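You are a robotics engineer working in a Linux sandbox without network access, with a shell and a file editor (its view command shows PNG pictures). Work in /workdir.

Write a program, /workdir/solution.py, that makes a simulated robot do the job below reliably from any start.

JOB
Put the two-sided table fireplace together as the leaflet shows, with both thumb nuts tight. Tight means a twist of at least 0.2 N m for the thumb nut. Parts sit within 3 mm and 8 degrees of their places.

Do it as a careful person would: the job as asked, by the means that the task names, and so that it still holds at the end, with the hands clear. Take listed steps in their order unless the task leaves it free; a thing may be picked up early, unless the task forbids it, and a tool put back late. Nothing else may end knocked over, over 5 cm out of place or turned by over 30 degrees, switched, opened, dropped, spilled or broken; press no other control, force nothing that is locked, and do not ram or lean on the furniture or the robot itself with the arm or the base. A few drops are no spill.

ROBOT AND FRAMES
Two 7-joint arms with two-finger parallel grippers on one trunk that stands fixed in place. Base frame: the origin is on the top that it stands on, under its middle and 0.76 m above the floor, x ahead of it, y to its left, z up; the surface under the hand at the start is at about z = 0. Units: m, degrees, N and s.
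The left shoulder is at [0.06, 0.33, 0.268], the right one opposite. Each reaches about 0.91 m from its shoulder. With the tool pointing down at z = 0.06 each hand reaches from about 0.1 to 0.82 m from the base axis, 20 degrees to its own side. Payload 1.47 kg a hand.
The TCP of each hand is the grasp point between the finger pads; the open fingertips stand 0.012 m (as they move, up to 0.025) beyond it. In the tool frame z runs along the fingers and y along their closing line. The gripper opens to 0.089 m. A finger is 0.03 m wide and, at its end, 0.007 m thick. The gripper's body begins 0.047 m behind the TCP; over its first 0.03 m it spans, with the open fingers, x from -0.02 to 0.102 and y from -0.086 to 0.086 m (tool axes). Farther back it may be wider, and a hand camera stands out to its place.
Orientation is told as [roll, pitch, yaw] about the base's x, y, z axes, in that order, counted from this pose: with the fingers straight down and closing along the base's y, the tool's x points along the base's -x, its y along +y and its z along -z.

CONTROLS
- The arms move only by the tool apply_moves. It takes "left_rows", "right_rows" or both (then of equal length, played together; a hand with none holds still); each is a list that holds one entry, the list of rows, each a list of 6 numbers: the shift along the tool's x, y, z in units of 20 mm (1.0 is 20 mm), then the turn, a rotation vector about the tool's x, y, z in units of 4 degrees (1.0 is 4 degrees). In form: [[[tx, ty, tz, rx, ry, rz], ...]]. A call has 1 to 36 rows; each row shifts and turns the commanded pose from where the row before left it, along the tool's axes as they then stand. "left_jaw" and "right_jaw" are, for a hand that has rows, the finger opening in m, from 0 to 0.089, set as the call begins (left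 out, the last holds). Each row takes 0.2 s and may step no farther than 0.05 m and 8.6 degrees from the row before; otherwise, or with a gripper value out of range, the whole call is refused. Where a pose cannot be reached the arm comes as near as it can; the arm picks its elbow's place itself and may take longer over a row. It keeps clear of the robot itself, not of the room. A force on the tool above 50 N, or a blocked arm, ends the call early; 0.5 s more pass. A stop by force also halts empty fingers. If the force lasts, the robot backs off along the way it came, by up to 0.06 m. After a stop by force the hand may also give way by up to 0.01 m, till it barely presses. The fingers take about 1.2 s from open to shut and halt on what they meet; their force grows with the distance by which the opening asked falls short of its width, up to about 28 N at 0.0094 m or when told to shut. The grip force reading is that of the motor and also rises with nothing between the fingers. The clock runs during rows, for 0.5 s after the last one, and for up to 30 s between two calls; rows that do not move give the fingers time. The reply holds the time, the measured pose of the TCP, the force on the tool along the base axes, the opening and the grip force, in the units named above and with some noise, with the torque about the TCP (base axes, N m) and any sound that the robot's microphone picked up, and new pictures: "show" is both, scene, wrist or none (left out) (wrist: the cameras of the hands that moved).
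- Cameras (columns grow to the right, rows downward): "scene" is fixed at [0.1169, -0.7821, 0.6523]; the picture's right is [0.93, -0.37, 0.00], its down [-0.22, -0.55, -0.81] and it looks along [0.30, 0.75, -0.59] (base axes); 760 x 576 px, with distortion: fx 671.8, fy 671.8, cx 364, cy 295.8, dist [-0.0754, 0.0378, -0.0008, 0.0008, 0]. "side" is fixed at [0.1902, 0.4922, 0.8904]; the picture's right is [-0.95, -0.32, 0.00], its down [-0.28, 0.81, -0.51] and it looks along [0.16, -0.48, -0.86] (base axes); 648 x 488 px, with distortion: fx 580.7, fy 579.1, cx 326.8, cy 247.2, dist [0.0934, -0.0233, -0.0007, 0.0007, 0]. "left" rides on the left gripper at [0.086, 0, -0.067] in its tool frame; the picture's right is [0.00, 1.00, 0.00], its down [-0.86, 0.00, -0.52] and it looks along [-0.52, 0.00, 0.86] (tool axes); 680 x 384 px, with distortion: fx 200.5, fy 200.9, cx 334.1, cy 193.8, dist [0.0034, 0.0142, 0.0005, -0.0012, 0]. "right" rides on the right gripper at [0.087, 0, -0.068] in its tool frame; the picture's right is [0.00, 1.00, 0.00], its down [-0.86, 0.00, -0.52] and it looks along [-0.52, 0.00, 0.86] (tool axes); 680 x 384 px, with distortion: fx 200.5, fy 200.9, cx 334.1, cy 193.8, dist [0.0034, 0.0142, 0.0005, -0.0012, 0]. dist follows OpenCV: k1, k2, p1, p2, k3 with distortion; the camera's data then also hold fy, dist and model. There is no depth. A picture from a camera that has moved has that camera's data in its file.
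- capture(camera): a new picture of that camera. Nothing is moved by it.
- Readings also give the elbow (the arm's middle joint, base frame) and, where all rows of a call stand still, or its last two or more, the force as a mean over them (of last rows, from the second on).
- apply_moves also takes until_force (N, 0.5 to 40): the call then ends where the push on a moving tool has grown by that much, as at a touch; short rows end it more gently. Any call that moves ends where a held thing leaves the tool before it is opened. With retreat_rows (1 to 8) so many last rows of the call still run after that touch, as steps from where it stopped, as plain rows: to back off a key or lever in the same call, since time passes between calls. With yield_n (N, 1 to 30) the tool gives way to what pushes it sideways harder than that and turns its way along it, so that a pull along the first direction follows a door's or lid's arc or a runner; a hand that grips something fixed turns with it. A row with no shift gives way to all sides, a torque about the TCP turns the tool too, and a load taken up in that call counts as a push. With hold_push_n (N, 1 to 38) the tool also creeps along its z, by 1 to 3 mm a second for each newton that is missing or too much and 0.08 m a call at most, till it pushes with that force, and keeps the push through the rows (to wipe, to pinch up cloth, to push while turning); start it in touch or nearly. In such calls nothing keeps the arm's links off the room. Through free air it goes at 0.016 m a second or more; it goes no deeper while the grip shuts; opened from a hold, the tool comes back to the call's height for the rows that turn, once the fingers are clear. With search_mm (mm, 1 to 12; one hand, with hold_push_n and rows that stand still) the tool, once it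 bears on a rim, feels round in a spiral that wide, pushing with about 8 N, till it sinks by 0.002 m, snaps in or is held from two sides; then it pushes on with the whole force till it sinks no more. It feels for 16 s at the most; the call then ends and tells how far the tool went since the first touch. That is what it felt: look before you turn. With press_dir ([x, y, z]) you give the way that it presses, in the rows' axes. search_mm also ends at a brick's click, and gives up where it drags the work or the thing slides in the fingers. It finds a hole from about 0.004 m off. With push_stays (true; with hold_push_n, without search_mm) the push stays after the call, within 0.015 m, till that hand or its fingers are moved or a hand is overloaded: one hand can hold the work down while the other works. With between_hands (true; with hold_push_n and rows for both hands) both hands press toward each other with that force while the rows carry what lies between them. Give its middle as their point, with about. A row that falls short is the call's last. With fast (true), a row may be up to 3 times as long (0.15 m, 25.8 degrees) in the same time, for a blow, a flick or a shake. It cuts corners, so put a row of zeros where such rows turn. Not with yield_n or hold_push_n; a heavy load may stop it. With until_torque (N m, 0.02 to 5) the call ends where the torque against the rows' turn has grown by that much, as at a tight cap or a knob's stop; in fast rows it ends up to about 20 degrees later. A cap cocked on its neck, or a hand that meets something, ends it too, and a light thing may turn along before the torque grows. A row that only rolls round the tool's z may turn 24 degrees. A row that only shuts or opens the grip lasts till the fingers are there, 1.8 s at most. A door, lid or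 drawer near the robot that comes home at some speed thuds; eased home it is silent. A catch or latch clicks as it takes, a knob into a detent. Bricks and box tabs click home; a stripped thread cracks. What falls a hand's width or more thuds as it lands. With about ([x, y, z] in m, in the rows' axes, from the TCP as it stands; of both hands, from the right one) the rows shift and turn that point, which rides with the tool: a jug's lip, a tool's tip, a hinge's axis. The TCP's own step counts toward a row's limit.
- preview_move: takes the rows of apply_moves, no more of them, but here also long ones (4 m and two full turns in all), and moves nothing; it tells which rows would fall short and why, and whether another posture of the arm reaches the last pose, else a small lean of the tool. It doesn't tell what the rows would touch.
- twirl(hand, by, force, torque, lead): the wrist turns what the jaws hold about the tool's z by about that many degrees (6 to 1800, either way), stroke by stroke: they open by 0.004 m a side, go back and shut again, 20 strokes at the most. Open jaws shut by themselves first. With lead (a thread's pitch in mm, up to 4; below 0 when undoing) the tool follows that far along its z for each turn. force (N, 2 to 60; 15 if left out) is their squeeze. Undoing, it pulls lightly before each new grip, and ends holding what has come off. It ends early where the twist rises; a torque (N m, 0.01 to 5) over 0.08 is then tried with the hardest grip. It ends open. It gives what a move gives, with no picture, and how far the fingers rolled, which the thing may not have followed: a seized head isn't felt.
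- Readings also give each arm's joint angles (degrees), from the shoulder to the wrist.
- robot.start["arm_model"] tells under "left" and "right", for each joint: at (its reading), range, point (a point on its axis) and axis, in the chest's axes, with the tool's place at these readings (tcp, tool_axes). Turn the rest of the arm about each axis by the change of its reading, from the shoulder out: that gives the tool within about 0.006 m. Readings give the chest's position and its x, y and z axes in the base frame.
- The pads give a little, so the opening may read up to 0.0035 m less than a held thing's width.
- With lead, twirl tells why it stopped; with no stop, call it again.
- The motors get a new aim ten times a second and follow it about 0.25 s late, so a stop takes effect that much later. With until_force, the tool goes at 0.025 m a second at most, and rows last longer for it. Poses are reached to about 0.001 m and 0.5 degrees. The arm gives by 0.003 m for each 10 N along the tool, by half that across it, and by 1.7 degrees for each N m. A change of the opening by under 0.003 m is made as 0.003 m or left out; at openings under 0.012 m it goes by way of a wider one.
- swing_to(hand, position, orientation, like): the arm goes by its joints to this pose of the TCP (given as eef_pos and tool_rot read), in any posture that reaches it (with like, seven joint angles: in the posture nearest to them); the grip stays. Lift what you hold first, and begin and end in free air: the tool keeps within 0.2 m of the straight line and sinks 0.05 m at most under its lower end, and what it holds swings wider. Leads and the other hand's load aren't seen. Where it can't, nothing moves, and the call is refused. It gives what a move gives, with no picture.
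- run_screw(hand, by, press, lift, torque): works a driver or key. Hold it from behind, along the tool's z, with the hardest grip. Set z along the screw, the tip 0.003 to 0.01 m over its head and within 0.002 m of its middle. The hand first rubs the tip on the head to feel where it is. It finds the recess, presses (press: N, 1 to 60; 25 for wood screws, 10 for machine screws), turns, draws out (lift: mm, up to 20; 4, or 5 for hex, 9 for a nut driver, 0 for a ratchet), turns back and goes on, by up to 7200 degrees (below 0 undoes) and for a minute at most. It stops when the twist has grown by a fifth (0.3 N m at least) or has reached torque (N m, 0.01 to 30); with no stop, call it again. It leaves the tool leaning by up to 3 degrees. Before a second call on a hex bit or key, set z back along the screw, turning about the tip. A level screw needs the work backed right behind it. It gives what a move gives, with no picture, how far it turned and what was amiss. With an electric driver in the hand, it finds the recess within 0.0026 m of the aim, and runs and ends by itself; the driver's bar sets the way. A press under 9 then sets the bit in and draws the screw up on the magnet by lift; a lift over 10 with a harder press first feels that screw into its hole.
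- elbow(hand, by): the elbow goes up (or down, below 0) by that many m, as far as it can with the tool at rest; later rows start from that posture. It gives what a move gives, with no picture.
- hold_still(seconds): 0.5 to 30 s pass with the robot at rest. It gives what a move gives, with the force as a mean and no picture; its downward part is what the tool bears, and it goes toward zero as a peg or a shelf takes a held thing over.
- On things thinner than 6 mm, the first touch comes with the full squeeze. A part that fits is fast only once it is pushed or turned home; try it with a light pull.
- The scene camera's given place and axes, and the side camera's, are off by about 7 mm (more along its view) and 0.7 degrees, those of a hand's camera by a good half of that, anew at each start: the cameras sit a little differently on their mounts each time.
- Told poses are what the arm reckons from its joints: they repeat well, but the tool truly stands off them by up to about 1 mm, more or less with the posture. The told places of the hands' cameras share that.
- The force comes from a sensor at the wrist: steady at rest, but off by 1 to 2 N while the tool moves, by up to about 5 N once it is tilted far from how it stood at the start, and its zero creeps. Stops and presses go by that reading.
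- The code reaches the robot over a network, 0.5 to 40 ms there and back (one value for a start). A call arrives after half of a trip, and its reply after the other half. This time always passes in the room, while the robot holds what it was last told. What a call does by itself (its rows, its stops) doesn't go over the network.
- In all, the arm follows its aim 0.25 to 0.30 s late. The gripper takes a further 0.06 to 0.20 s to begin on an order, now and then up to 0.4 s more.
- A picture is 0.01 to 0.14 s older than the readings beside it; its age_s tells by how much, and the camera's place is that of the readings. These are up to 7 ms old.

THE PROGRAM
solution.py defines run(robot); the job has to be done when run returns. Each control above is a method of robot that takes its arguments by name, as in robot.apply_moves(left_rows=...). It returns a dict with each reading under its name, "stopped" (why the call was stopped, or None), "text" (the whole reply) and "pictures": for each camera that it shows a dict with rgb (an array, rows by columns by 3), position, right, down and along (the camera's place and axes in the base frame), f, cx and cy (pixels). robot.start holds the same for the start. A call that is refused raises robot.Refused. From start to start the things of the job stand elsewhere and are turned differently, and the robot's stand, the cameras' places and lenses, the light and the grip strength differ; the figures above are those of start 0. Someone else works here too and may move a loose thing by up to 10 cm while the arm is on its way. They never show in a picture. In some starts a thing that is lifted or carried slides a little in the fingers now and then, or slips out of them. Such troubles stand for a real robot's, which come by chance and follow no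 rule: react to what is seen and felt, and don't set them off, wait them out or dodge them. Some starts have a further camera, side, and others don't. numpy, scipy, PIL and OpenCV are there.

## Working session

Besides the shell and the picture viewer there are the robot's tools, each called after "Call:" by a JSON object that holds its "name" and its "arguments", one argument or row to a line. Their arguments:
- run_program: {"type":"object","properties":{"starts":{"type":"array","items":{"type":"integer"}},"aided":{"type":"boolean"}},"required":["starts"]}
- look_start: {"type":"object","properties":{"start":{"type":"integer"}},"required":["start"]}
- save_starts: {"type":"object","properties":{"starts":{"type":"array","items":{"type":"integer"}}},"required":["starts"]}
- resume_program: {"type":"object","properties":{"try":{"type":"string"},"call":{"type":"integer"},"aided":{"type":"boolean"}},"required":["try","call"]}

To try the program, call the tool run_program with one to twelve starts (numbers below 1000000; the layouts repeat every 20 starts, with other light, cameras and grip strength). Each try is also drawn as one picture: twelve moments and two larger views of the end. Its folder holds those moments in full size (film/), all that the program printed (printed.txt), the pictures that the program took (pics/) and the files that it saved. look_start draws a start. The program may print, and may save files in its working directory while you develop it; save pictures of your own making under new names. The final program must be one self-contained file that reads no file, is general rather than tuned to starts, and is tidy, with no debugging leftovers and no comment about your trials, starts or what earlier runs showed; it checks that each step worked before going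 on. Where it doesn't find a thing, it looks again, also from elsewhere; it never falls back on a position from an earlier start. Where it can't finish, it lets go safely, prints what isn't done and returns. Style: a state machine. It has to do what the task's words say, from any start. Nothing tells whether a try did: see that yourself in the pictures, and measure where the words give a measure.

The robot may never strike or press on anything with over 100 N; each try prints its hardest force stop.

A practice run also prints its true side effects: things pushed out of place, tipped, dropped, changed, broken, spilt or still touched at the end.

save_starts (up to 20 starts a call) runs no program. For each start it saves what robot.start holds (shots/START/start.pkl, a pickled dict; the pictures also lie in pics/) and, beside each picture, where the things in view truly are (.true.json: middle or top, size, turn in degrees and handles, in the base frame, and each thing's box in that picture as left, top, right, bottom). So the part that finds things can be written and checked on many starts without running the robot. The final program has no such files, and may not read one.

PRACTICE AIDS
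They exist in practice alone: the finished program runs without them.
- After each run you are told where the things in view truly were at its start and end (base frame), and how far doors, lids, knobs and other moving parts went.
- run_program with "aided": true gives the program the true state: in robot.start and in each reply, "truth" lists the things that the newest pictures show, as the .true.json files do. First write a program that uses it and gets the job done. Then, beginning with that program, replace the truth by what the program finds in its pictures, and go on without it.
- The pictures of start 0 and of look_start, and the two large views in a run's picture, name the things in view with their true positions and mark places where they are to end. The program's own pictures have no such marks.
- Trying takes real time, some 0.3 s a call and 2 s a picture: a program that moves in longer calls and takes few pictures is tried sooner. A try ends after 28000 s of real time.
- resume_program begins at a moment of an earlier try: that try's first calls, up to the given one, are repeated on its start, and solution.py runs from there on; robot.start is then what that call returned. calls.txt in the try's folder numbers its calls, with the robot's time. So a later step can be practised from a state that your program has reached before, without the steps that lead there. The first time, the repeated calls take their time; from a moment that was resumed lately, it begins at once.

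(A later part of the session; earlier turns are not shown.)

```bash
cd /workdir; ls runs/039_start33/pics/*.png | tail -30 | xargs -n1 basename | tr '\n' ' '; echo; ls runs/039_start34/pics/*.png | tail -62 | xargs -n1 basename | tr '\n' ' '; cat mont.py; sed -n 1,150p src/c_vision.py
```

```text
294_left.png 305_left.png 309_left.png 313_left.png 321_left.png 325_left.png 337_left.png 342_right.png 346_right.png 355_right.png 359_right.png 377_right.png 382_left.png 386_left.png 394_left.png 398_left.png 410_left.png 413_left.png 417_left.png 425_left.png 428_left.png 431_left.png 435_left.png 438_left.png 441_left.png 444_left.png 447_left.png 450_left.png 453_left.png 456_left.png 
225_left.png 229_left.png 238_left.png 242_left.png 258_left.png 261_left.png 266_left.png 274_left.png 278_left.png 290_left.png 293_left.png 298_left.png 306_left.png 310_left.png 324_left.png 329_right.png 334_right.png 342_right.png 346_right.png 358_right.png 361_right.png 365_right.png 374_right.png 377_right.png 382_left.png 385_left.png 388_left.png 392_left.png 401_left.png 405_left.png 413_left.png 416_left.png 421_right.png 424_right.png 427_right.png 430_right.png 434_left.png 437_left.png 441_left.png 444_left.png 448_right.png 451_right.png 454_right.png 457_right.png 462_left.png 465_left.png 468_left.png 471_left.png 475_right.png 478_right.png 481_right.png 484_right.png 489_left.png 492_left.png 495_left.png 498_left.png 502_right.png 505_right.png 508_right.png 512_right.png 516_left.png 519_left.png import cv2, numpy as np, sys
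def mont(files, cols, out, scale=1.0, labels=None):
    ims=[cv2.imread(f) if isinstance(f,str) else f for f in files]
    h=max(i.shape[0] for i in ims); w=max(i.shape[1] for i in ims)
    rows=(len(ims)+cols-1)//cols
    M=np.zeros((rows*h,cols*w,3),np.uint8)
    for k,i in enumerate(ims):
        i=i.copy()
        if labels: cv2.putText(i,str(labels[k]),(5,22),0,0.8,(0,255,255),2)
        M[k//cols*h:k//cols*h+i.shape[0],k%cols*w:k%cols*w+i.shape[1]]=i
    if scale!=1: M=cv2.resize(M,None,fx=scale,fy=scale,interpolation=cv2.INTER_AREA if scale<1 else cv2.INTER_CUBIC)
    cv2.imwrite(out,M)
# ---------------------------------------------------------------------------------------------
# Seeing
# ---------------------------------------------------------------------------------------------

SURE = 0.42
CAMERA_MOUNT = shift(0.0865, 0, -0.068) @ turn(z=90) @ turn(x=-31.16)

# How far a fit may move a thing: along x, y and z, and about them.
IN_HAND = (0.0003, 0.001, 0.003, 0.05, 1.0, 0.5)
HANGING = (0.0003, 0.001, 0.003, 0.05, 0.1, 0.5)
LEVEL = (0.02, 0.02, 0.00002, 0.01, 0.01, 20)
RESTING = (0.02, 0.02, 0.002, 0.01, 0.01, 20)
FREE = (0.02, 0.02, 0.01, 1.0, 1.0, 20)

Match = namedtuple("Match", "point pixel normal weight found")


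class Optics:
    """What is learnt about a hand camera: its pose on the tool, and how it shows the grey plinth."""

    def __init__(self):
        self.mount, self.grey = CAMERA_MOUNT, np.full(3, 120.0)


class View:
    """One picture of a hand camera."""

    def __init__(self, picture, tool, opening, optics):
        self.tool, self.opening, self.optics = tool, opening, optics
        self.focal = np.array([picture["f"], picture.get("fy", picture["f"])])
        self.centre = np.array([picture["cx"], picture["cy"]])
        self.lens = np.asarray(picture.get("dist", np.zeros(5)), float)
        self.rgb = cv2.GaussianBlur(picture["rgb"].astype(np.float32), (0, 0), 0.6)
        self.size = np.array(self.rgb.shape[1::-1])
        self.slopes = [cv2.Scharr(self.rgb, -1, 1 - i, i, scale=1 / 32) for i in (0, 1)]

    @property
    def camera(self):
        return self.tool @ self.optics.mount

    def project(self, points):
        local = apply(inv(self.camera), points)
        depth = np.maximum(local[..., 2], 1e-3)
        x, y = np.clip(local[..., 0] / depth, -3, 3), np.clip(local[..., 1] / depth, -3, 3)
        k1, k2, p1, p2, k3 = self.lens
        r = x * x + y * y
        scale = 1 + r * (k1 + r * (k2 + r * k3))
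        bent = [x * scale + 2 * p1 * x * y + p2 * (r + 2 * x * x), y * scale + p1 * (r + 2 * y * y) + 2 * p2 * x * y]
        return np.stack(bent, -1) * self.focal + self.centre

    def clear(self, points, blockers=()):
        """Which points are in the picture, with neither the hand nor a blocker before them."""
        pixels = self.project(points)
        eye = self.camera[:3, 3]
        shown = ((pixels > 4) & (pixels < self.size - 5)).all(1)
        hand = hand_boxes(self.opening)
        solids = [(self.tool, grown(hand[hand[:, 0, 0] < 0], 0.0015))]
        solids += [(thing.pose, grown(thing.shape.boxes, 0.001)) for thing in blockers]
        lifted = points + 0.003 * unit(eye - points)
        for frame, boxes in solids:
            back = inv(frame)
            local, source = apply(back, lifted), apply(back, eye)
            behind = hidden_by(local, source, np.array([[boxes[:, 0].min(0), boxes[:, 1].max(0)]]))
            if behind.any():
                shown[behind] &= ~hidden_by(local[behind], source, boxes)
        return shown

    def colours(self, points):
        return sample(self.rgb, self.project(points)[None])[0]

    def likeness(self, shape, colours):
        """How well colours suit a shape, from 0 to 1."""
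        tone = np.log((colours + 1) / self.optics.grey)
        values = np.stack([tone.mean(-1), tone[..., 0] - tone[..., 2]], -1)
        excess = np.maximum(np.maximum(shape.colour[:, 0] - values, values - shape.colour[:, 1]), 0)
        return np.exp(-((excess / (0.2, 0.06)) ** 2).sum(-1))

    def edges(self, thing, others):
        """The visible edges of a thing: points, their pixels, image directions, dark sides and weights."""
        edges = thing.shape.edges(apply(inv(thing.pose), self.camera[:3, 3]))
        shown = self.clear(apply(thing.pose, edges.point), [other for other in others if other is not thing])
        shown |= thing.kind == "fingers"
        point, tangent, dark, length = (field[shown] for field in edges)
        pixel = self.project(apply(thing.pose, point))
        along = (self.project(apply(thing.pose, point + 1e-4 * tangent)) - pixel) / 1e-4
        normal = unit(along)[:, ::-1] * (1, -1)
        side = np.sign(((self.project(apply(thing.pose, point + 1e-4 * dark)) - pixel) * normal).sum(1))
        return point, pixel, normal, side, length * np.linalg.norm(along, axis=1)

    def contrast(self, pixels, normal, side):
        """How clear an edge lies at pixels (edge points by tries by 2), from 0 to 1, and its raw slope."""
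        tangent = normal[:, None, ::-1] * (1, -1)
        du, dv = (sum(sample(s, pixels + k * tangent) for k in (-1, 0, 1)) / 3 for s in self.slopes)
        nu, nv = normal[:, 0, None, None], normal[:, 1, None, None]
        across, along = du * nu + dv * nv, dv * nu - du * nv
        slope = np.sqrt((across ** 2).mean(2))
        strength = np.maximum(slope ** 2 - 2 * (along ** 2).mean(2), 0)
        strength *= across.sum(2) * side[:, None] <= 0
        floor = 0.8 + 0.012 * sample(self.rgb, pixels).mean(2)
        return strength / (strength + floor ** 2), slope

    def match(self, thing, others, reach):
        """For each visible edge point, the nearest clear edge of the picture within reach (pixels)."""
        point, pixel, normal, side, weight = self.edges(thing, others)
        if not len(point):
            return Match(point, pixel, normal, weight, weight)
        steps = np.arange(-np.ceil(reach) - 1, np.ceil(reach) + 1.1, 0.5)
        clear, slope = self.contrast(pixel[:, None] + normal[:, None] * steps[:, None], normal, side)
        peak = (slope[:, 2:-2] > slope[:, 1:-3]) & (slope[:, 2:-2] >= slope[:, 3:-1])
        worth = peak * clear[:, 2:-2] * slope[:, 2:-2] ** 0.3 * np.exp(-(steps[2:-2] / reach) ** 2)
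        rows, best = np.arange(len(point)), worth.argmax(1) + 2
        before, top, after = (slope[rows, best + k] for k in (-2, 0, 2))
        offset = steps[best] + np.clip(0.5 * (before - after) / np.minimum(before - 2 * top + after, -1e-6), -0.5, 0.5)
        found = clear[rows, best] * (worth.max(1) > 0)
        return Match(point, pixel + normal * offset[:, None], normal, weight, found)

    def misses(self, thing, match):
        return ((self.project(apply(thing.pose, match.point)) - match.pixel) * match.normal).sum(1)


def sample(image, pixels):
    pixels = pixels.astype(np.float32)
    return cv2.remap(image, pixels[..., 0], pixels[..., 1], cv2.INTER_LINEAR, borderMode=cv2.BORDER_REPLICATE)


def support(thing, views, others=()):
    """The share of a thing's visible edges that the pictures bear out, and their length in pixels."""
    borne = total = 0.0
    for view in views:
        match = view.match(thing, others, 1.5)
        borne += (match.weight * match.found * np.exp(-(view.misses(thing, match) / 1.2) ** 2)).sum()
        total += match.weight.sum()
    return borne / (total + 10), total


def tint(thing, views, others=()):
    """How well the colour of a thing's visible surface suits its kind, from 0 to 1."""
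    skin, marks = apply(thing.pose, thing.shape.skin), []
    for view in views:
        shown = view.clear(skin, [other for other in others if other is not thing])
        if shown.sum() > 3:
            marks.append(view.likeness(thing.shape, np.median(view.colours(skin[shown]), 0)))
    return np.mean(marks) if marks else 0.0


def merit(thing, views, others=()):
    """How surely the pictures show a thing at its pose, from 0 to 1."""
    return support(thing, views, others)[0] * (0.4 + 0.6 * tint(thing, views, others))
```

```bash
cd /workdir && wc -l src/*.py && ls runs | tail -20
```

```text
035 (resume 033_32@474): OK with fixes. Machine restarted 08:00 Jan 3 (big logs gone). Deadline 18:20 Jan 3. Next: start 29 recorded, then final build
036 (29): OK but no slip this time (troubles are not repeatable); left arm refused swing 2x for moved white log
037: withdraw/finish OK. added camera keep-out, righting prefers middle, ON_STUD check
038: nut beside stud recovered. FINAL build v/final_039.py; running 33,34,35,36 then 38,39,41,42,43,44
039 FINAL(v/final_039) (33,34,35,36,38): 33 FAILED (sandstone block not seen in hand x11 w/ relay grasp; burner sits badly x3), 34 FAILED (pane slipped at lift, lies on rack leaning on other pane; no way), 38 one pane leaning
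   97 src/a_geometry.py
  320 src/b_shapes.py
  366 src/c_vision.py
  201 src/d_arm.py
  187 src/e_plan.py
  584 src/f_job.py
    2 src/g_run.py
 1757 total
029_start30
030_start23
031_start23
032_start23
033_start22
033_start25
033_start26
033_start28
033_start29
033_start32
034_start29
035_start32
036_start29
037_start29
038_start32
039_start33
039_start34
039_start35
039_start36
039_start38
```

```bash
cd /workdir && cat src/f_job.py
```

```text
# ---------------------------------------------------------------------------------------------
# The job
# ---------------------------------------------------------------------------------------------

# Where a hand looks from: its camera's place ahead of and to its own side of the plinth, its height and yaw.
PLINTH_VIEWS = ((-0.06, -0.05, 0.21, 10), (0.0, -0.1, 0.3, 90), (0.07, 0.07, 0.21, 180))
LOOKOUTS = (((-0.04, 0.15, 0.26, 90), (0.08, 0.26, 0.26, 180)),
            ((-0.1, 0.0, 0.24, 10), (-0.02, 0.06, 0.24, 170)),
            ((0.0, 0.28, 0.3, 90), (0.0, 0.3, 0.3, 0)))
CAMERA_X = 0.086
CORNER_TILT, CORNER_INSET = 5, 0.004
FIRST_TURN, TIGHTENING_TORQUE = 32, 0.35
ON_STUD = 0.008
MOST_DETOURS = 10


class Job:
    """The state machine. Each state is a method that returns the next one."""

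    def __init__(self, robot):
        self.robot = robot
        self.arms = [Arm(robot, "left"), Arm(robot, "right")]
        self.steps = leaflet()
        self.plinth = None
        self.calibrated, self.parked = set(), set()
        self.loose, self.placed, self.racks = [], [], []
        self.doubted, self.vacated, self.traces = [], [], []
        self.plan = self.hold = self.tare = self.pending = None
        self.misses = []
        self.setbacks, self.detours = Counter(), 0

    def run(self):
        state = self.find_plinth
        while state:
            state = self.attempt(state)

    def attempt(self, state):
        try:
            return state()
        except Trouble as trouble:
            print(f"{state.__name__}: {trouble}")
            if state in (self.give_up, self.finish):
                return self.finish if state == self.give_up else self.report
            self.detours += 1
            if self.plan:
                self.setbacks.update([self.plan.arm, (self.plan.arm, id(self.plan.grasp))])
            return self.recover if self.detours <= MOST_DETOURS else self.give_up

    # What is known

    @property
    def step(self):
        return self.plan.step

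    @property
    def assembly(self):
        return [self.plinth] + self.placed

    @property
    def scenery(self):
        """The things that may hide others."""
        return self.assembly + self.loose

    @property
    def things(self):
        return self.scenery + self.racks

    @property
    def ceiling(self):
        held = self.plan.part if self.hold is not None else None
        return ceiling_of([thing for thing in self.things if thing is not held])

    def place_of(self, step):
        return self.plinth.pose @ step.place if step.final else step.place

    @property
    def seat(self):
        """Where the part at hand is to end."""
        return self.place_of(self.step) @ turn(z=self.plan.spin)

    @property
    def corner(self):
        """The point of the part at hand that enters first."""
        return -np.sign(self.hold[0, 0]) * CORNER_FIRST.get(self.step.kind, 0) * X

    def poised(self, offset, tilted=False, yaw=0):
        """The tool pose that holds the part with its corner at an offset from its seat."""
        tilt = tilted * CORNER_TILT * np.sign(self.corner[0])
        return self.seat @ pose(self.corner + offset, (0, tilt, yaw)) @ pose(-self.corner) @ self.hold

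    def offset(self, tool):
        return apply(inv(self.seat) @ tool @ inv(self.hold), self.corner) - self.corner

    def missing(self):
        return Counter(step.kind for step in self.steps) - Counter(thing.role for thing in self.placed + self.loose)

    def trust(self, thing):
        """Less for a thing that was not borne out before, and for a fallen one far from where such a part has been."""
        gaps = [distance(thing.pose, trace.pose) for trace in self.traces if trace.role == thing.role]
        stray = min(gaps, default=1) / 0.2 if thing.kind in RIGHTING else 0
        return (1 - stray ** 2) * 0.8 ** sum(map(thing.resembles, self.doubted))

    # Planning

    def options(self, parts, choices, things):
        """The ways to take one of the parts; an arm and a grasp cost more after a setback."""
        count = self.setbacks
        return [plan._replace(cost=plan.cost + 3 * count[plan.arm] + 5 * count[plan.arm, id(plan.grasp)])
                for plan in takings(self.arms, parts, choices, things)]

    def plan_direct(self, parts, step, things):
        if parts[0].kind in RIGHTING:
            return self.plan_righting(parts[0], things)
        return bring(self.options(parts, GRASPS[step.kind], things), step, self.place_of(step), things)

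    def free_places(self, kind, things):
        """Where a part may be stood: in front of the plinth, or where one like it was taken from."""
        front = self.plinth.pose[:3, 3] * (1, 1, 0) - 0.14 * X
        yaws = range(90, 90 + max(SHAPES[kind].period, 1), 90)
        places = [pose(front + y * Y, (0, 0, yaw)) for y in (0, 0.08, -0.08) for yaw in yaws]
        places += [thing.pose for thing in self.vacated if thing.role == role_of(kind)]
        return (place for place in places if not any(map(Thing(kind, place).crowds, things)))

    def plan_relay(self, parts, things, step=None):
        """Plan to move one of the parts to a free place; with a step, to one from which it can go on to its seat."""
        kind = parts[0].kind
        options = self.options(parts, GRASPS[kind] + RELAY_GRASPS[kind], things) if kind in RELAY_GRASPS else []
        for place in self.free_places(kind, self.things) if options else ():
            plan = bring(options, set_down(kind, place), place, things)
            later = [thing for thing in things if thing is not plan.part]
            cost = plan.cost + RELAY_COST + (self.plan_direct([Thing(kind, place)], step, later).cost if step else 0)
            if cost < np.inf:
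                return plan._replace(cost=cost)
        return NO_PLAN

    def plan_righting(self, part, things):
        """Plan to set a fallen part down on one edge, past the point from which it drops toward upright."""
        options, best = self.options([part], GRASPS[part.kind], things), NO_PLAN
        others = [thing for thing in things if thing is not part]
        for place in self.free_places(part.kind, others) if options else ():
            edge = place @ turn(x=-RIGHTING[part.kind])
            edge = shift(z=place[2, 3] - Thing(part.kind, edge).solid[:, 2].min()) @ edge
            plan = bring(options, set_down(part.kind, edge), edge, others)
            best = cheapest(best, plan._replace(cost=plan.cost + 20 * abs(place[1, 3] - self.plinth.pose[1, 3])))
        return best

    def plan_step(self, parts, step, things):
        plan = self.plan_direct(parts, step, things)
        return plan if plan.cost < RELAY_COST + 2 else cheapest(plan, self.plan_relay(parts, things, step))

    def plan_room(self, parts, step, neighbour):
        """Plan to move a part that stands in the way of a step's parts."""
        later = self.plan_step(parts, step, [thing for thing in self.things if thing is not neighbour])
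        plan = self.plan_relay([neighbour], self.things)
        return plan._replace(cost=plan.cost + min(later.cost, 100))

    # Getting about and looking

    def park(self, arm):
        """Take a hand up and out to its own side."""
        if arm.name not in self.parked:
            bearing = np.arcsin(np.clip((arm.side * self.plinth.pose[1, 3] + 0.2) / 0.33, 0, 0.8))
            x, y = arm.points[0, :2] + 0.33 * np.array([np.cos(bearing), arm.side * np.sin(bearing)])
            arm.travel(hand_down(x, y, 0.42, 90 * arm.side), self.ceiling + 0.05)
            self.parked.add(arm.name)

    def use(self, arm):
        self.park(next(other for other in self.arms if other is not arm))
        self.parked.discard(arm.name)

    def tour(self, arm, stations):
        """Pictures from those of the stations that the hand can reach."""
        self.use(arm)
        views = []
        for ahead, aside, z, yaw in stations:
            eye = self.plinth.pose[:2, 3] + (ahead, arm.side * aside)
            tool = hand_down(*eye, max(z, self.ceiling + 0.025), arm.side * yaw) @ shift(x=-CAMERA_X)
            if arm.posture(tool) is not None:
                arm.travel(tool, self.ceiling + 0.025)
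                views.append(arm.look())
        return views

    def see_assembly(self, view):
        """Fit the assembly to a picture by its topmost large part; if that is not convincing, see if it has moved."""
        anchor = next((thing for thing in self.placed if thing.kind == "hood"), self.plinth)
        others = [thing for thing in self.scenery if thing is not anchor]
        seen = Thing(anchor.kind, anchor.pose)
        fit(seen, [view], others, LEVEL)
        best, change = support(seen, [view], others)[0], seen.pose @ inv(anchor.pose)
        for frame in candidates(view, anchor.kind, anchor.pose[2, 3], 3) if best < 0.65 else ():
            seen.pose = frame @ turn(z=180 * (frame[:3, 0] @ anchor.pose[:3, 0] < 0))
            moved = [Thing(t.kind, seen.pose @ inv(anchor.pose) @ t.pose) for t in self.assembly if t is not anchor]
            nudge(seen, view, moved + self.loose, 0.005, swing=2)
            fit(seen, [view], moved + self.loose, LEVEL)
            mark = support(seen, [view], moved + self.loose)[0]
            if mark > max(best + 0.1, 0.55):
                best, change = mark, seen.pose @ inv(anchor.pose)
        if best < 0.25:
            raise Trouble("the assembly is not where it was seen")
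        for thing in self.assembly:
            thing.pose = change @ thing.pose

    def see_plinth(self, views):
        """Fit the plinth to some pictures. Little of it shows under the hood, which overrules a fit that strays."""
        fit(self.plinth, views, self.scenery, LEVEL)
        for hood in (thing.pose for thing in self.placed if thing.kind == "hood"):
            under = at_height(hood, 0) @ turn(z=180 * (hood[:3, 0] @ self.plinth.pose[:3, 0] < 0))
            if distance(under @ self.step.place, self.seat) > 0.003:
                self.plinth.pose = under

    def see_held(self, view):
        part = self.plan.part
        mark, frame = fit_held(part.kind, view, self.hold)
        if mark < SURE:
            raise Trouble(f"the {part.kind} is not seen in the hand")
        part.pose, self.hold = frame, inv(frame) @ view.tool

    def spot(self, view, thing):
        """The pose at which a picture shows a thing about where it is thought to be, or None."""
        seen, others = Thing(thing.kind, thing.pose), [other for other in self.scenery if other is not thing]
        nudge(seen, view, others, 0.004)
        fit(seen, [view], others, LEVEL)
        shown = distance(seen.pose, thing.pose) < 0.007 and support(seen, [view], others)[0] > SURE
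        return seen.pose if shown else None

    def shows(self, views, thing):
        return any(self.spot(view, thing) is not None for view in views)

    # States: finding things

    def find_plinth(self):
        """Find the plinth roughly, in the first pictures or else from above the table."""
        for ahead in (None, 0.3, 0.4, 0.5):
            found = []
            for arm in self.arms:
                if ahead:
                    arm.travel(hand_down(ahead, 0.15 * arm.side, 0.36, 0), 0.3)
                view = arm.look()
                found.append(spot_plinth(view, candidates(view, "plinth", 0, 3)))
            mark, seen = max(found, key=lambda guess: guess[0])
            if mark > 0.55:
                self.plinth = Thing("plinth", upright(seen.pose, 0) @ turn(z=180 * (seen.pose[0, 1] < 0)))
                return self.learn_optics
        raise Trouble("the plinth is not found")

    def learn_optics(self):
        for arm in self.arms:
            if arm.name not in self.calibrated:
                aside = 0.02 * self.detours * np.array([0, -1, 0.5, 0])
                arm.optics = Optics()
                views = self.tour(arm, PLINTH_VIEWS + aside)
                if len(views) < 2 or not calibrate(views, self.plinth):
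                    raise Trouble("the plinth is not seen clearly")
                self.calibrated.add(arm.name)
        return self.survey

    def survey(self):
        """Find the loose parts afresh, from more places as long as some are missing or in doubt."""
        wanted = Counter(step.kind for step in self.steps[len(self.placed):])
        known, found, every_view = self.loose, [], []
        self.traces += known
        upset = {thing.role for thing in known if thing.kind in RIGHTING} | set(list(wanted)[:bool(self.traces)])
        kinds = list(wanted) + [kind for kind in RIGHTING if role_of(kind) in upset]
        for stations in LOOKOUTS:
            for arm in sorted(self.arms, key=lambda arm: arm.name in self.parked):
                views = self.tour(arm, stations)
                every_view += views
                for kind in kinds if views else ():
                    hints = [thing.pose for thing in known if thing.role == role_of(kind)]
                    for thing in guesses(kind, views, self.assembly, wanted[role_of(kind)] + 3, hints):
                        if kind not in RIGHTING:
                            found.append((thing, views))
                        elif self.trust(thing) > 0:
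                            refind(thing, views, self.assembly, RESTING)
                            found.append((thing, every_view))
            self.loose = pick_out(found, wanted, self.assembly, self.trust)
            if not self.missing() and all(self.trust(thing) == 1 for thing in self.loose):
                break
        self.racks += [Thing("rack", thing.pose) for thing in self.loose if thing.kind == "glass pane"]
        return self.choose

    # States: taking a part

    def choose(self):
        """Plan the leaflet's next step, or else a move that makes it possible."""
        if len(self.placed) == len(self.steps):
            return self.finish
        step, self.plan = self.steps[len(self.placed)], None
        parts = [thing for thing in self.loose if thing.role == step.kind]
        parts = [thing for thing in parts if thing.kind == step.kind] or parts[:1]
        if not parts:
            raise Trouble(f"no {step.kind} is found")
        plan = self.plan_step(parts, step, self.things)
        for thing in self.loose:
            if plan.cost > RELAY_COST + 2 and thing not in parts and any(map(thing.crowds, parts)):
                plan = cheapest(plan, self.plan_room(parts, step, thing))
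        if plan.cost == np.inf:
            raise Trouble(f"no way to take the {step.kind} is clear")
        self.plan = plan
        return self.approach

    def approach(self):
        """Look at the part from above and from close by, with the fingers opened for it."""
        arm, part, grasp, opening = self.plan[:4]
        self.use(arm)
        arm.travel(at_height(part.pose @ grasp.take, self.ceiling + 0.025), self.ceiling + 0.025)
        views = [arm.look()]
        self.confirm(views)
        take = part.pose @ grasp.take
        arm.move(at_height(take, arm.aim[2, 3]), jaw=opening)
        arm.ease(at_height(take, part.solid[:, 2].max() + 0.012 + tip_depth(opening)))
        self.confirm(views + [arm.look()])
        return self.grasp

    def confirm(self, views):
        part = self.plan.part
        mark = refind(part, views, self.scenery, RESTING)
        if len(views) > 1 and part.pose[2, 3] < 2 * TRAY_FLOOR:
            floor = TRAY_FLOOR * (part.pose[2, 3] > TRAY_FLOOR / 2)
            fit(part, views, self.scenery, LEVEL, prior=upright(part.pose, floor))
        if mark < 0.35 + 0.1 * len(views) or support(part, views[-1:], self.scenery)[0] < SURE:
            self.doubted.append(part)
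            raise Trouble(f"the {part.kind} is not where it was seen")

    def grasp(self):
        arm, part, grasp = self.plan[:3]
        take = part.pose @ grasp.take
        arm.move(at_height(take, arm.aim[2, 3]))
        if arm.feel(take, 3, 0.003) and arm.tool[2, 3] > take[2, 3] + 0.003:
            raise Trouble(f"the fingers do not get down to the {part.kind}")
        arm.grip(0)
        if abs(arm.opening - grasp.width) > (0.0013 if part.role in LOGS else 0.003):
            self.doubted.append(part)
            raise Trouble(f"the fingers did not close on the {part.kind}")
        self.hold = grasp.hold @ pose((inv(take) @ arm.tool)[:3, 3] * (1, 0, 1))
        self.vacated.insert(0, Thing(part.kind, upright(part.pose)))
        self.misses = []
        return self.carry

    # States: placing it

    def carry(self):
        """Lift the part and bring it to where the camera sees both it and its seat."""
        arm = self.plan.arm
        height = self.ceiling + self.hold[2, 3] + 0.02 * (self.step.kind in RIGHTING)
        if arm.aim[2, 3] < height - 0.02:
            arm.move(shift(z=0.02) @ arm.aim, step=0.005)
        above = at_height(self.seat @ self.hold, height)
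        backward = -unit(above[:3, 0] * (1, 1, 0))
        sights = [pose(way * backward) @ above for way in (0.06, 0.04, 0.02) if self.step.final]
        arm.travel(next((sight for sight in sights if arm.posture(sight) is not None), above), height)
        return self.align

    def align(self):
        """Measure the part in the hand and its seat, from aside and again just above the entry."""
        arm, step = self.plan.arm, self.step
        views = [arm.look()]
        self.see_held(views[0])
        if step.final:
            self.see_assembly(views[0])
            self.see_plinth(views)
        around = np.vstack([thing.solid for thing in self.things if thing is not self.plan.part])
        if step.final and clearance(self.poised(0), arm.opening, around) < -0.002:
            raise Trouble(f"the {step.kind} sits badly in the hand")
        arm.move(at_height(self.poised(0), arm.aim[2, 3]), step=0.02)
        arm.ease(self.poised((step.entry + 0.01) * Z))
        views.append(arm.look())
        self.see_held(views[1])
        if step.final:
            self.see_plinth(views)
        self.tare = arm.load
        if not step.gate:
            return self.lower
        return self.start_thread if step.kind == "thumb nut" else self.enter

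    def enter(self):
        """Dab at the likeliest spots until the part slips in."""
        arm, step, back = self.plan.arm, self.step, inv(self.seat)
        inset = -CORNER_INSET * np.sign(self.corner)
        level, margin = step.gate, 0.006
        arm.move(self.poised(inset + (step.entry + 0.01) * Z, True))
        if step.entry > step.gate:
            arm.ease(self.poised((level + margin) * Z))
        for _ in range(12):
            misses = [(apply(back, at), back[:3, :3] @ push) for at, push in self.misses]
            spot = inset + likeliest(misses, not inset.any())
            above = self.poised(spot + (level + margin) * Z, True)
            arm.reckon()
            arm.move(at_height(arm.aim, above[2, 3]), above)
            tare = arm.load
            if not arm.feel(self.poised(spot + (level - 0.005) * Z, True), 1.5, 0.0006):
                return self.level_off if inset.any() else self.lower
            touch = self.offset(arm.tool)
            arm.move(shift(z=-0.001) @ arm.aim, still=2)
            self.misses.append((apply(self.seat, touch), (arm.load - tare)[0]))
            level, margin = max(touch[2], step.gate - 0.002), 0.002
        raise Trouble(f"the {step.kind} does not go in")

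    def level_off(self):
        """With one corner in the slot, slide to the slot's end and let the other corner down."""
        arm = self.plan.arm
        along = np.sign(self.corner)
        for force in (1, 1.5, 2.5, 3.5):
            arm.feel(self.poised(self.offset(arm.aim) + 0.01 * along, True), force, 0.0005)
            corner = self.offset(arm.aim)
            arm.feel(self.poised(corner - 0.0003 * along - 0.002 * Z), 3, 0.001)
            far_corner = apply(inv(self.seat) @ arm.tool @ inv(self.hold), -self.corner)
            if far_corner[2] < self.step.gate - 0.004:
                arm.move(self.poised(self.offset(arm.aim) - 0.0002 * along))
                return self.lower
            arm.move(self.poised(corner, True))
            arm.give_way(self.tare)
        raise Trouble(f"the {self.step.kind} does not go in at both ends")

    def lower(self):
        """Take the part down until it rests on its seat, giving way where it binds."""
        arm = self.plan.arm
        seat, stops = self.poised(0)[2, 3], [np.inf] * 5
        while len(stops) < 25:
            force = min(1.5 * len(stops) - 4.5, 10)
            near = arm.aim[2, 3] < seat + 0.006
            if near or not arm.feel(at_height(arm.aim, seat + 0.004), force, 0.003):
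                if not arm.feel(at_height(arm.aim, seat - 0.009), force, 0.001):
                    raise Trouble(f"the {self.step.kind} meets no seat")
            short = arm.tool[2, 3] - seat
            if short < 0.0015 or stops[-2] - 0.0005 < short < 0.005:
                return self.release
            if short > stops[-5] - 0.001:
                break
            stops.append(short)
            arm.give_way(self.tare)
        raise Trouble(f"the {self.step.kind} binds on its way down")

    def start_thread(self):
        """Press the nut on, feeling round if need be, and turn it a little, until light pulls find it threaded."""
        arm, gate = self.plan.arm, self.step.gate
        clear = self.poised((gate + 0.006) * Z)[2, 3]
        for width in (0, 0.004, 0.007):
            arm.reckon()
            arm.move(at_height(self.poised(0), arm.aim[2, 3]))
            if not arm.feel(self.poised((gate - 0.005) * Z), 2 if width else 6, 0.0006):
                break
            if width:
                arm.press(arm.aim, 8, search_mm=1000 * width)
            arm.press(arm.aim @ turn(z=FIRST_TURN), 5)
            if all(arm.feel(at_height(arm.aim, clear), 5, 0.0005) for _ in range(2)):
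                return self.release
        raise Trouble("the thumb nut does not take the thread")

    def release(self):
        arm, part, grasp = self.plan[:3]
        held = arm.tool @ inv(self.hold)
        part.pose, self.hold, self.pending = self.seat, None, self.verify
        if self.step.final:
            self.loose.remove(part)
            self.placed.append(part)
            if part.kind == "glass pane":
                return self.steady
            if part.kind == "thumb nut":
                part.pose[:2, 3], self.pending = held[:2, 3], self.check_nut
        arm.grip(grasp.width + RELEASE_GAP)
        return self.tighten if self.pending == self.check_nut else self.verify

    def steady(self):
        """Let a pane go by degrees; as long as it tips in its slot, stand it up again."""
        arm, part, grasp = self.plan[:3]
        tool = at_height(part.pose @ grasp.hold, arm.aim[2, 3])
        for again in range(12):
            if again:
                arm.move(tool)
                arm.grip(0)
                arm.move(shift(z=0.003) @ tool)
                arm.feel(shift(z=-0.005) @ tool, 3, 0.001)
            for gap in (0.003, 0.02):
                arm.move(arm.aim, jaw=grasp.width + gap, still=10)
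            seen = self.spot(arm.look(), part)
            if seen is not None and abs((inv(part.pose) @ seen)[1, 3]) < 0.002:
                break
        return self.verify

    def tighten(self):
        """Run the nut down its stud and tighten it."""
        arm, nut = self.plan.arm, self.plan.part
        if distance(nut.pose, self.seat) > ON_STUD:
            raise Trouble("the thumb nut is not on its stud")
        for _ in range(6):
            grip = at_height(upright(arm.aim @ DOWN), 0) @ DOWN
            grip[:3, 3] = nut.pose[:3, 3] + (self.plan.grasp.hold[2, 3] + 0.003) * Z
            arm.move(at_height(grip, arm.aim[2, 3]))
            arm.ease(grip)
            stopped = arm.call("twirl", hand=arm.name, by=1800, force=20, torque=TIGHTENING_TORQUE,
                               lead=1000 * THREAD_PITCH)
            arm.aim = arm.tool
            if stopped and "torque asked" in stopped:
                self.pending = self.verify
                return self.verify
        raise Trouble("the thumb nut does not get tight")

    def check_nut(self):
        """Look at a nut that did not get tight: go on if it is on its stud, or else take it again."""
        nut, view = self.plan.part, self.plan.arm.look()
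        self.see_assembly(view)
        mark = refind(nut, [view], self.scenery, RESTING)
        nut.pose = at_height(nut.pose, self.seat[2, 3])
        if mark > SURE and distance(nut.pose, self.seat) < ON_STUD:
            return self.tighten
        self.placed.remove(nut)
        self.loose.append(nut)
        self.pending = None
        return self.choose

    def verify(self):
        """Draw the hand back and see that the part is at its place."""
        arm, part = self.plan.arm, self.plan.part
        if arm.aim[2, 3] < self.ceiling + 0.02:
            arm.ease(shift(z=0.03) @ arm.aim if self.step.final else arm.aim @ shift(z=-0.04))
        arm.rise(self.ceiling + 0.025)
        if not self.step.final:
            self.pending, self.detours, part.pose = None, self.detours + 1, upright(part.pose)
            if self.detours > MOST_DETOURS:
                return self.give_up
            return self.survey if self.trust(part) < 1 or part.kind in RIGHTING else self.choose
        seen = self.shows([arm.look()], part) or self.shows(self.tour(arm, PLINTH_VIEWS), part)
        self.pending = None
        if not seen:
            self.placed.remove(part)
            raise Trouble(f"the {part.kind} is not seen at its place")
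        self.setbacks, self.detours, self.doubted = Counter(), 0, []
        return self.choose

    # States: setbacks and the end

    def recover(self):
        """Get the hand clear, then go on from what is still certain."""
        if len(self.calibrated) < len(self.arms):
            return self.find_plinth
        if not self.plan:
            return self.survey
        arm, part, grasp = self.plan[:3]
        if self.hold is not None and arm.opening < grasp.width - 0.004:
            if np.linalg.norm(self.offset(arm.tool)[:2]) < 0.008:
                return self.release
            part.pose, self.hold = upright(arm.tool @ inv(self.hold), TRAY_FLOOR), None
        if self.hold is None:
            arm.grip(min(arm.opening, grasp.width) + RELEASE_GAP)
        if arm.withdraw(self.ceiling + (0.025 if self.hold is None else self.hold[2, 3])):
            if self.hold is not None and part.kind == "thumb nut" and np.linalg.norm(self.offset(arm.tool)) < 0.015:
                return self.release
            arm.give_way(np.zeros((2, 3)) if self.tare is None else self.tare)
            raise Trouble("the hand is caught")
        if self.hold is None:
            return self.pending or self.survey
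        if self.setbacks[arm, id(grasp)] % 3 == 0:
            self.put_back()
        return self.carry

    def put_back(self):
        self.plan = self.plan._replace(step=set_down(self.plan.part.kind, self.vacated[0].pose), spin=0)
        self.doubted.append(Thing(self.step.kind, self.step.place))
        self.misses = []

    def give_up(self):
        """Stand a part that is still in the hand on whatever lies under it, and get the hands clear."""
        if self.hold is not None:
            arm = self.plan.arm
            self.put_back()
            self.carry()
            arm.move(at_height(self.poised(0), arm.aim[2, 3]))
            arm.feel(self.poised(-0.01 * Z), 3)
            self.release()
        return self.finish

    def finish(self):
        for arm in self.arms if self.plinth else ():
            arm.withdraw(self.ceiling + 0.025)
            self.park(arm)
        return self.report

    def report(self):
        left = [f"place the {step.kind}" for step in self.steps[len(self.placed):]]
        left = ["tighten the thumb nut"] * (self.pending == self.check_nut) + left
        print("Not done: " + ", ".join(left) if left else "The fireplace is put together and both nuts are tight.")
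```

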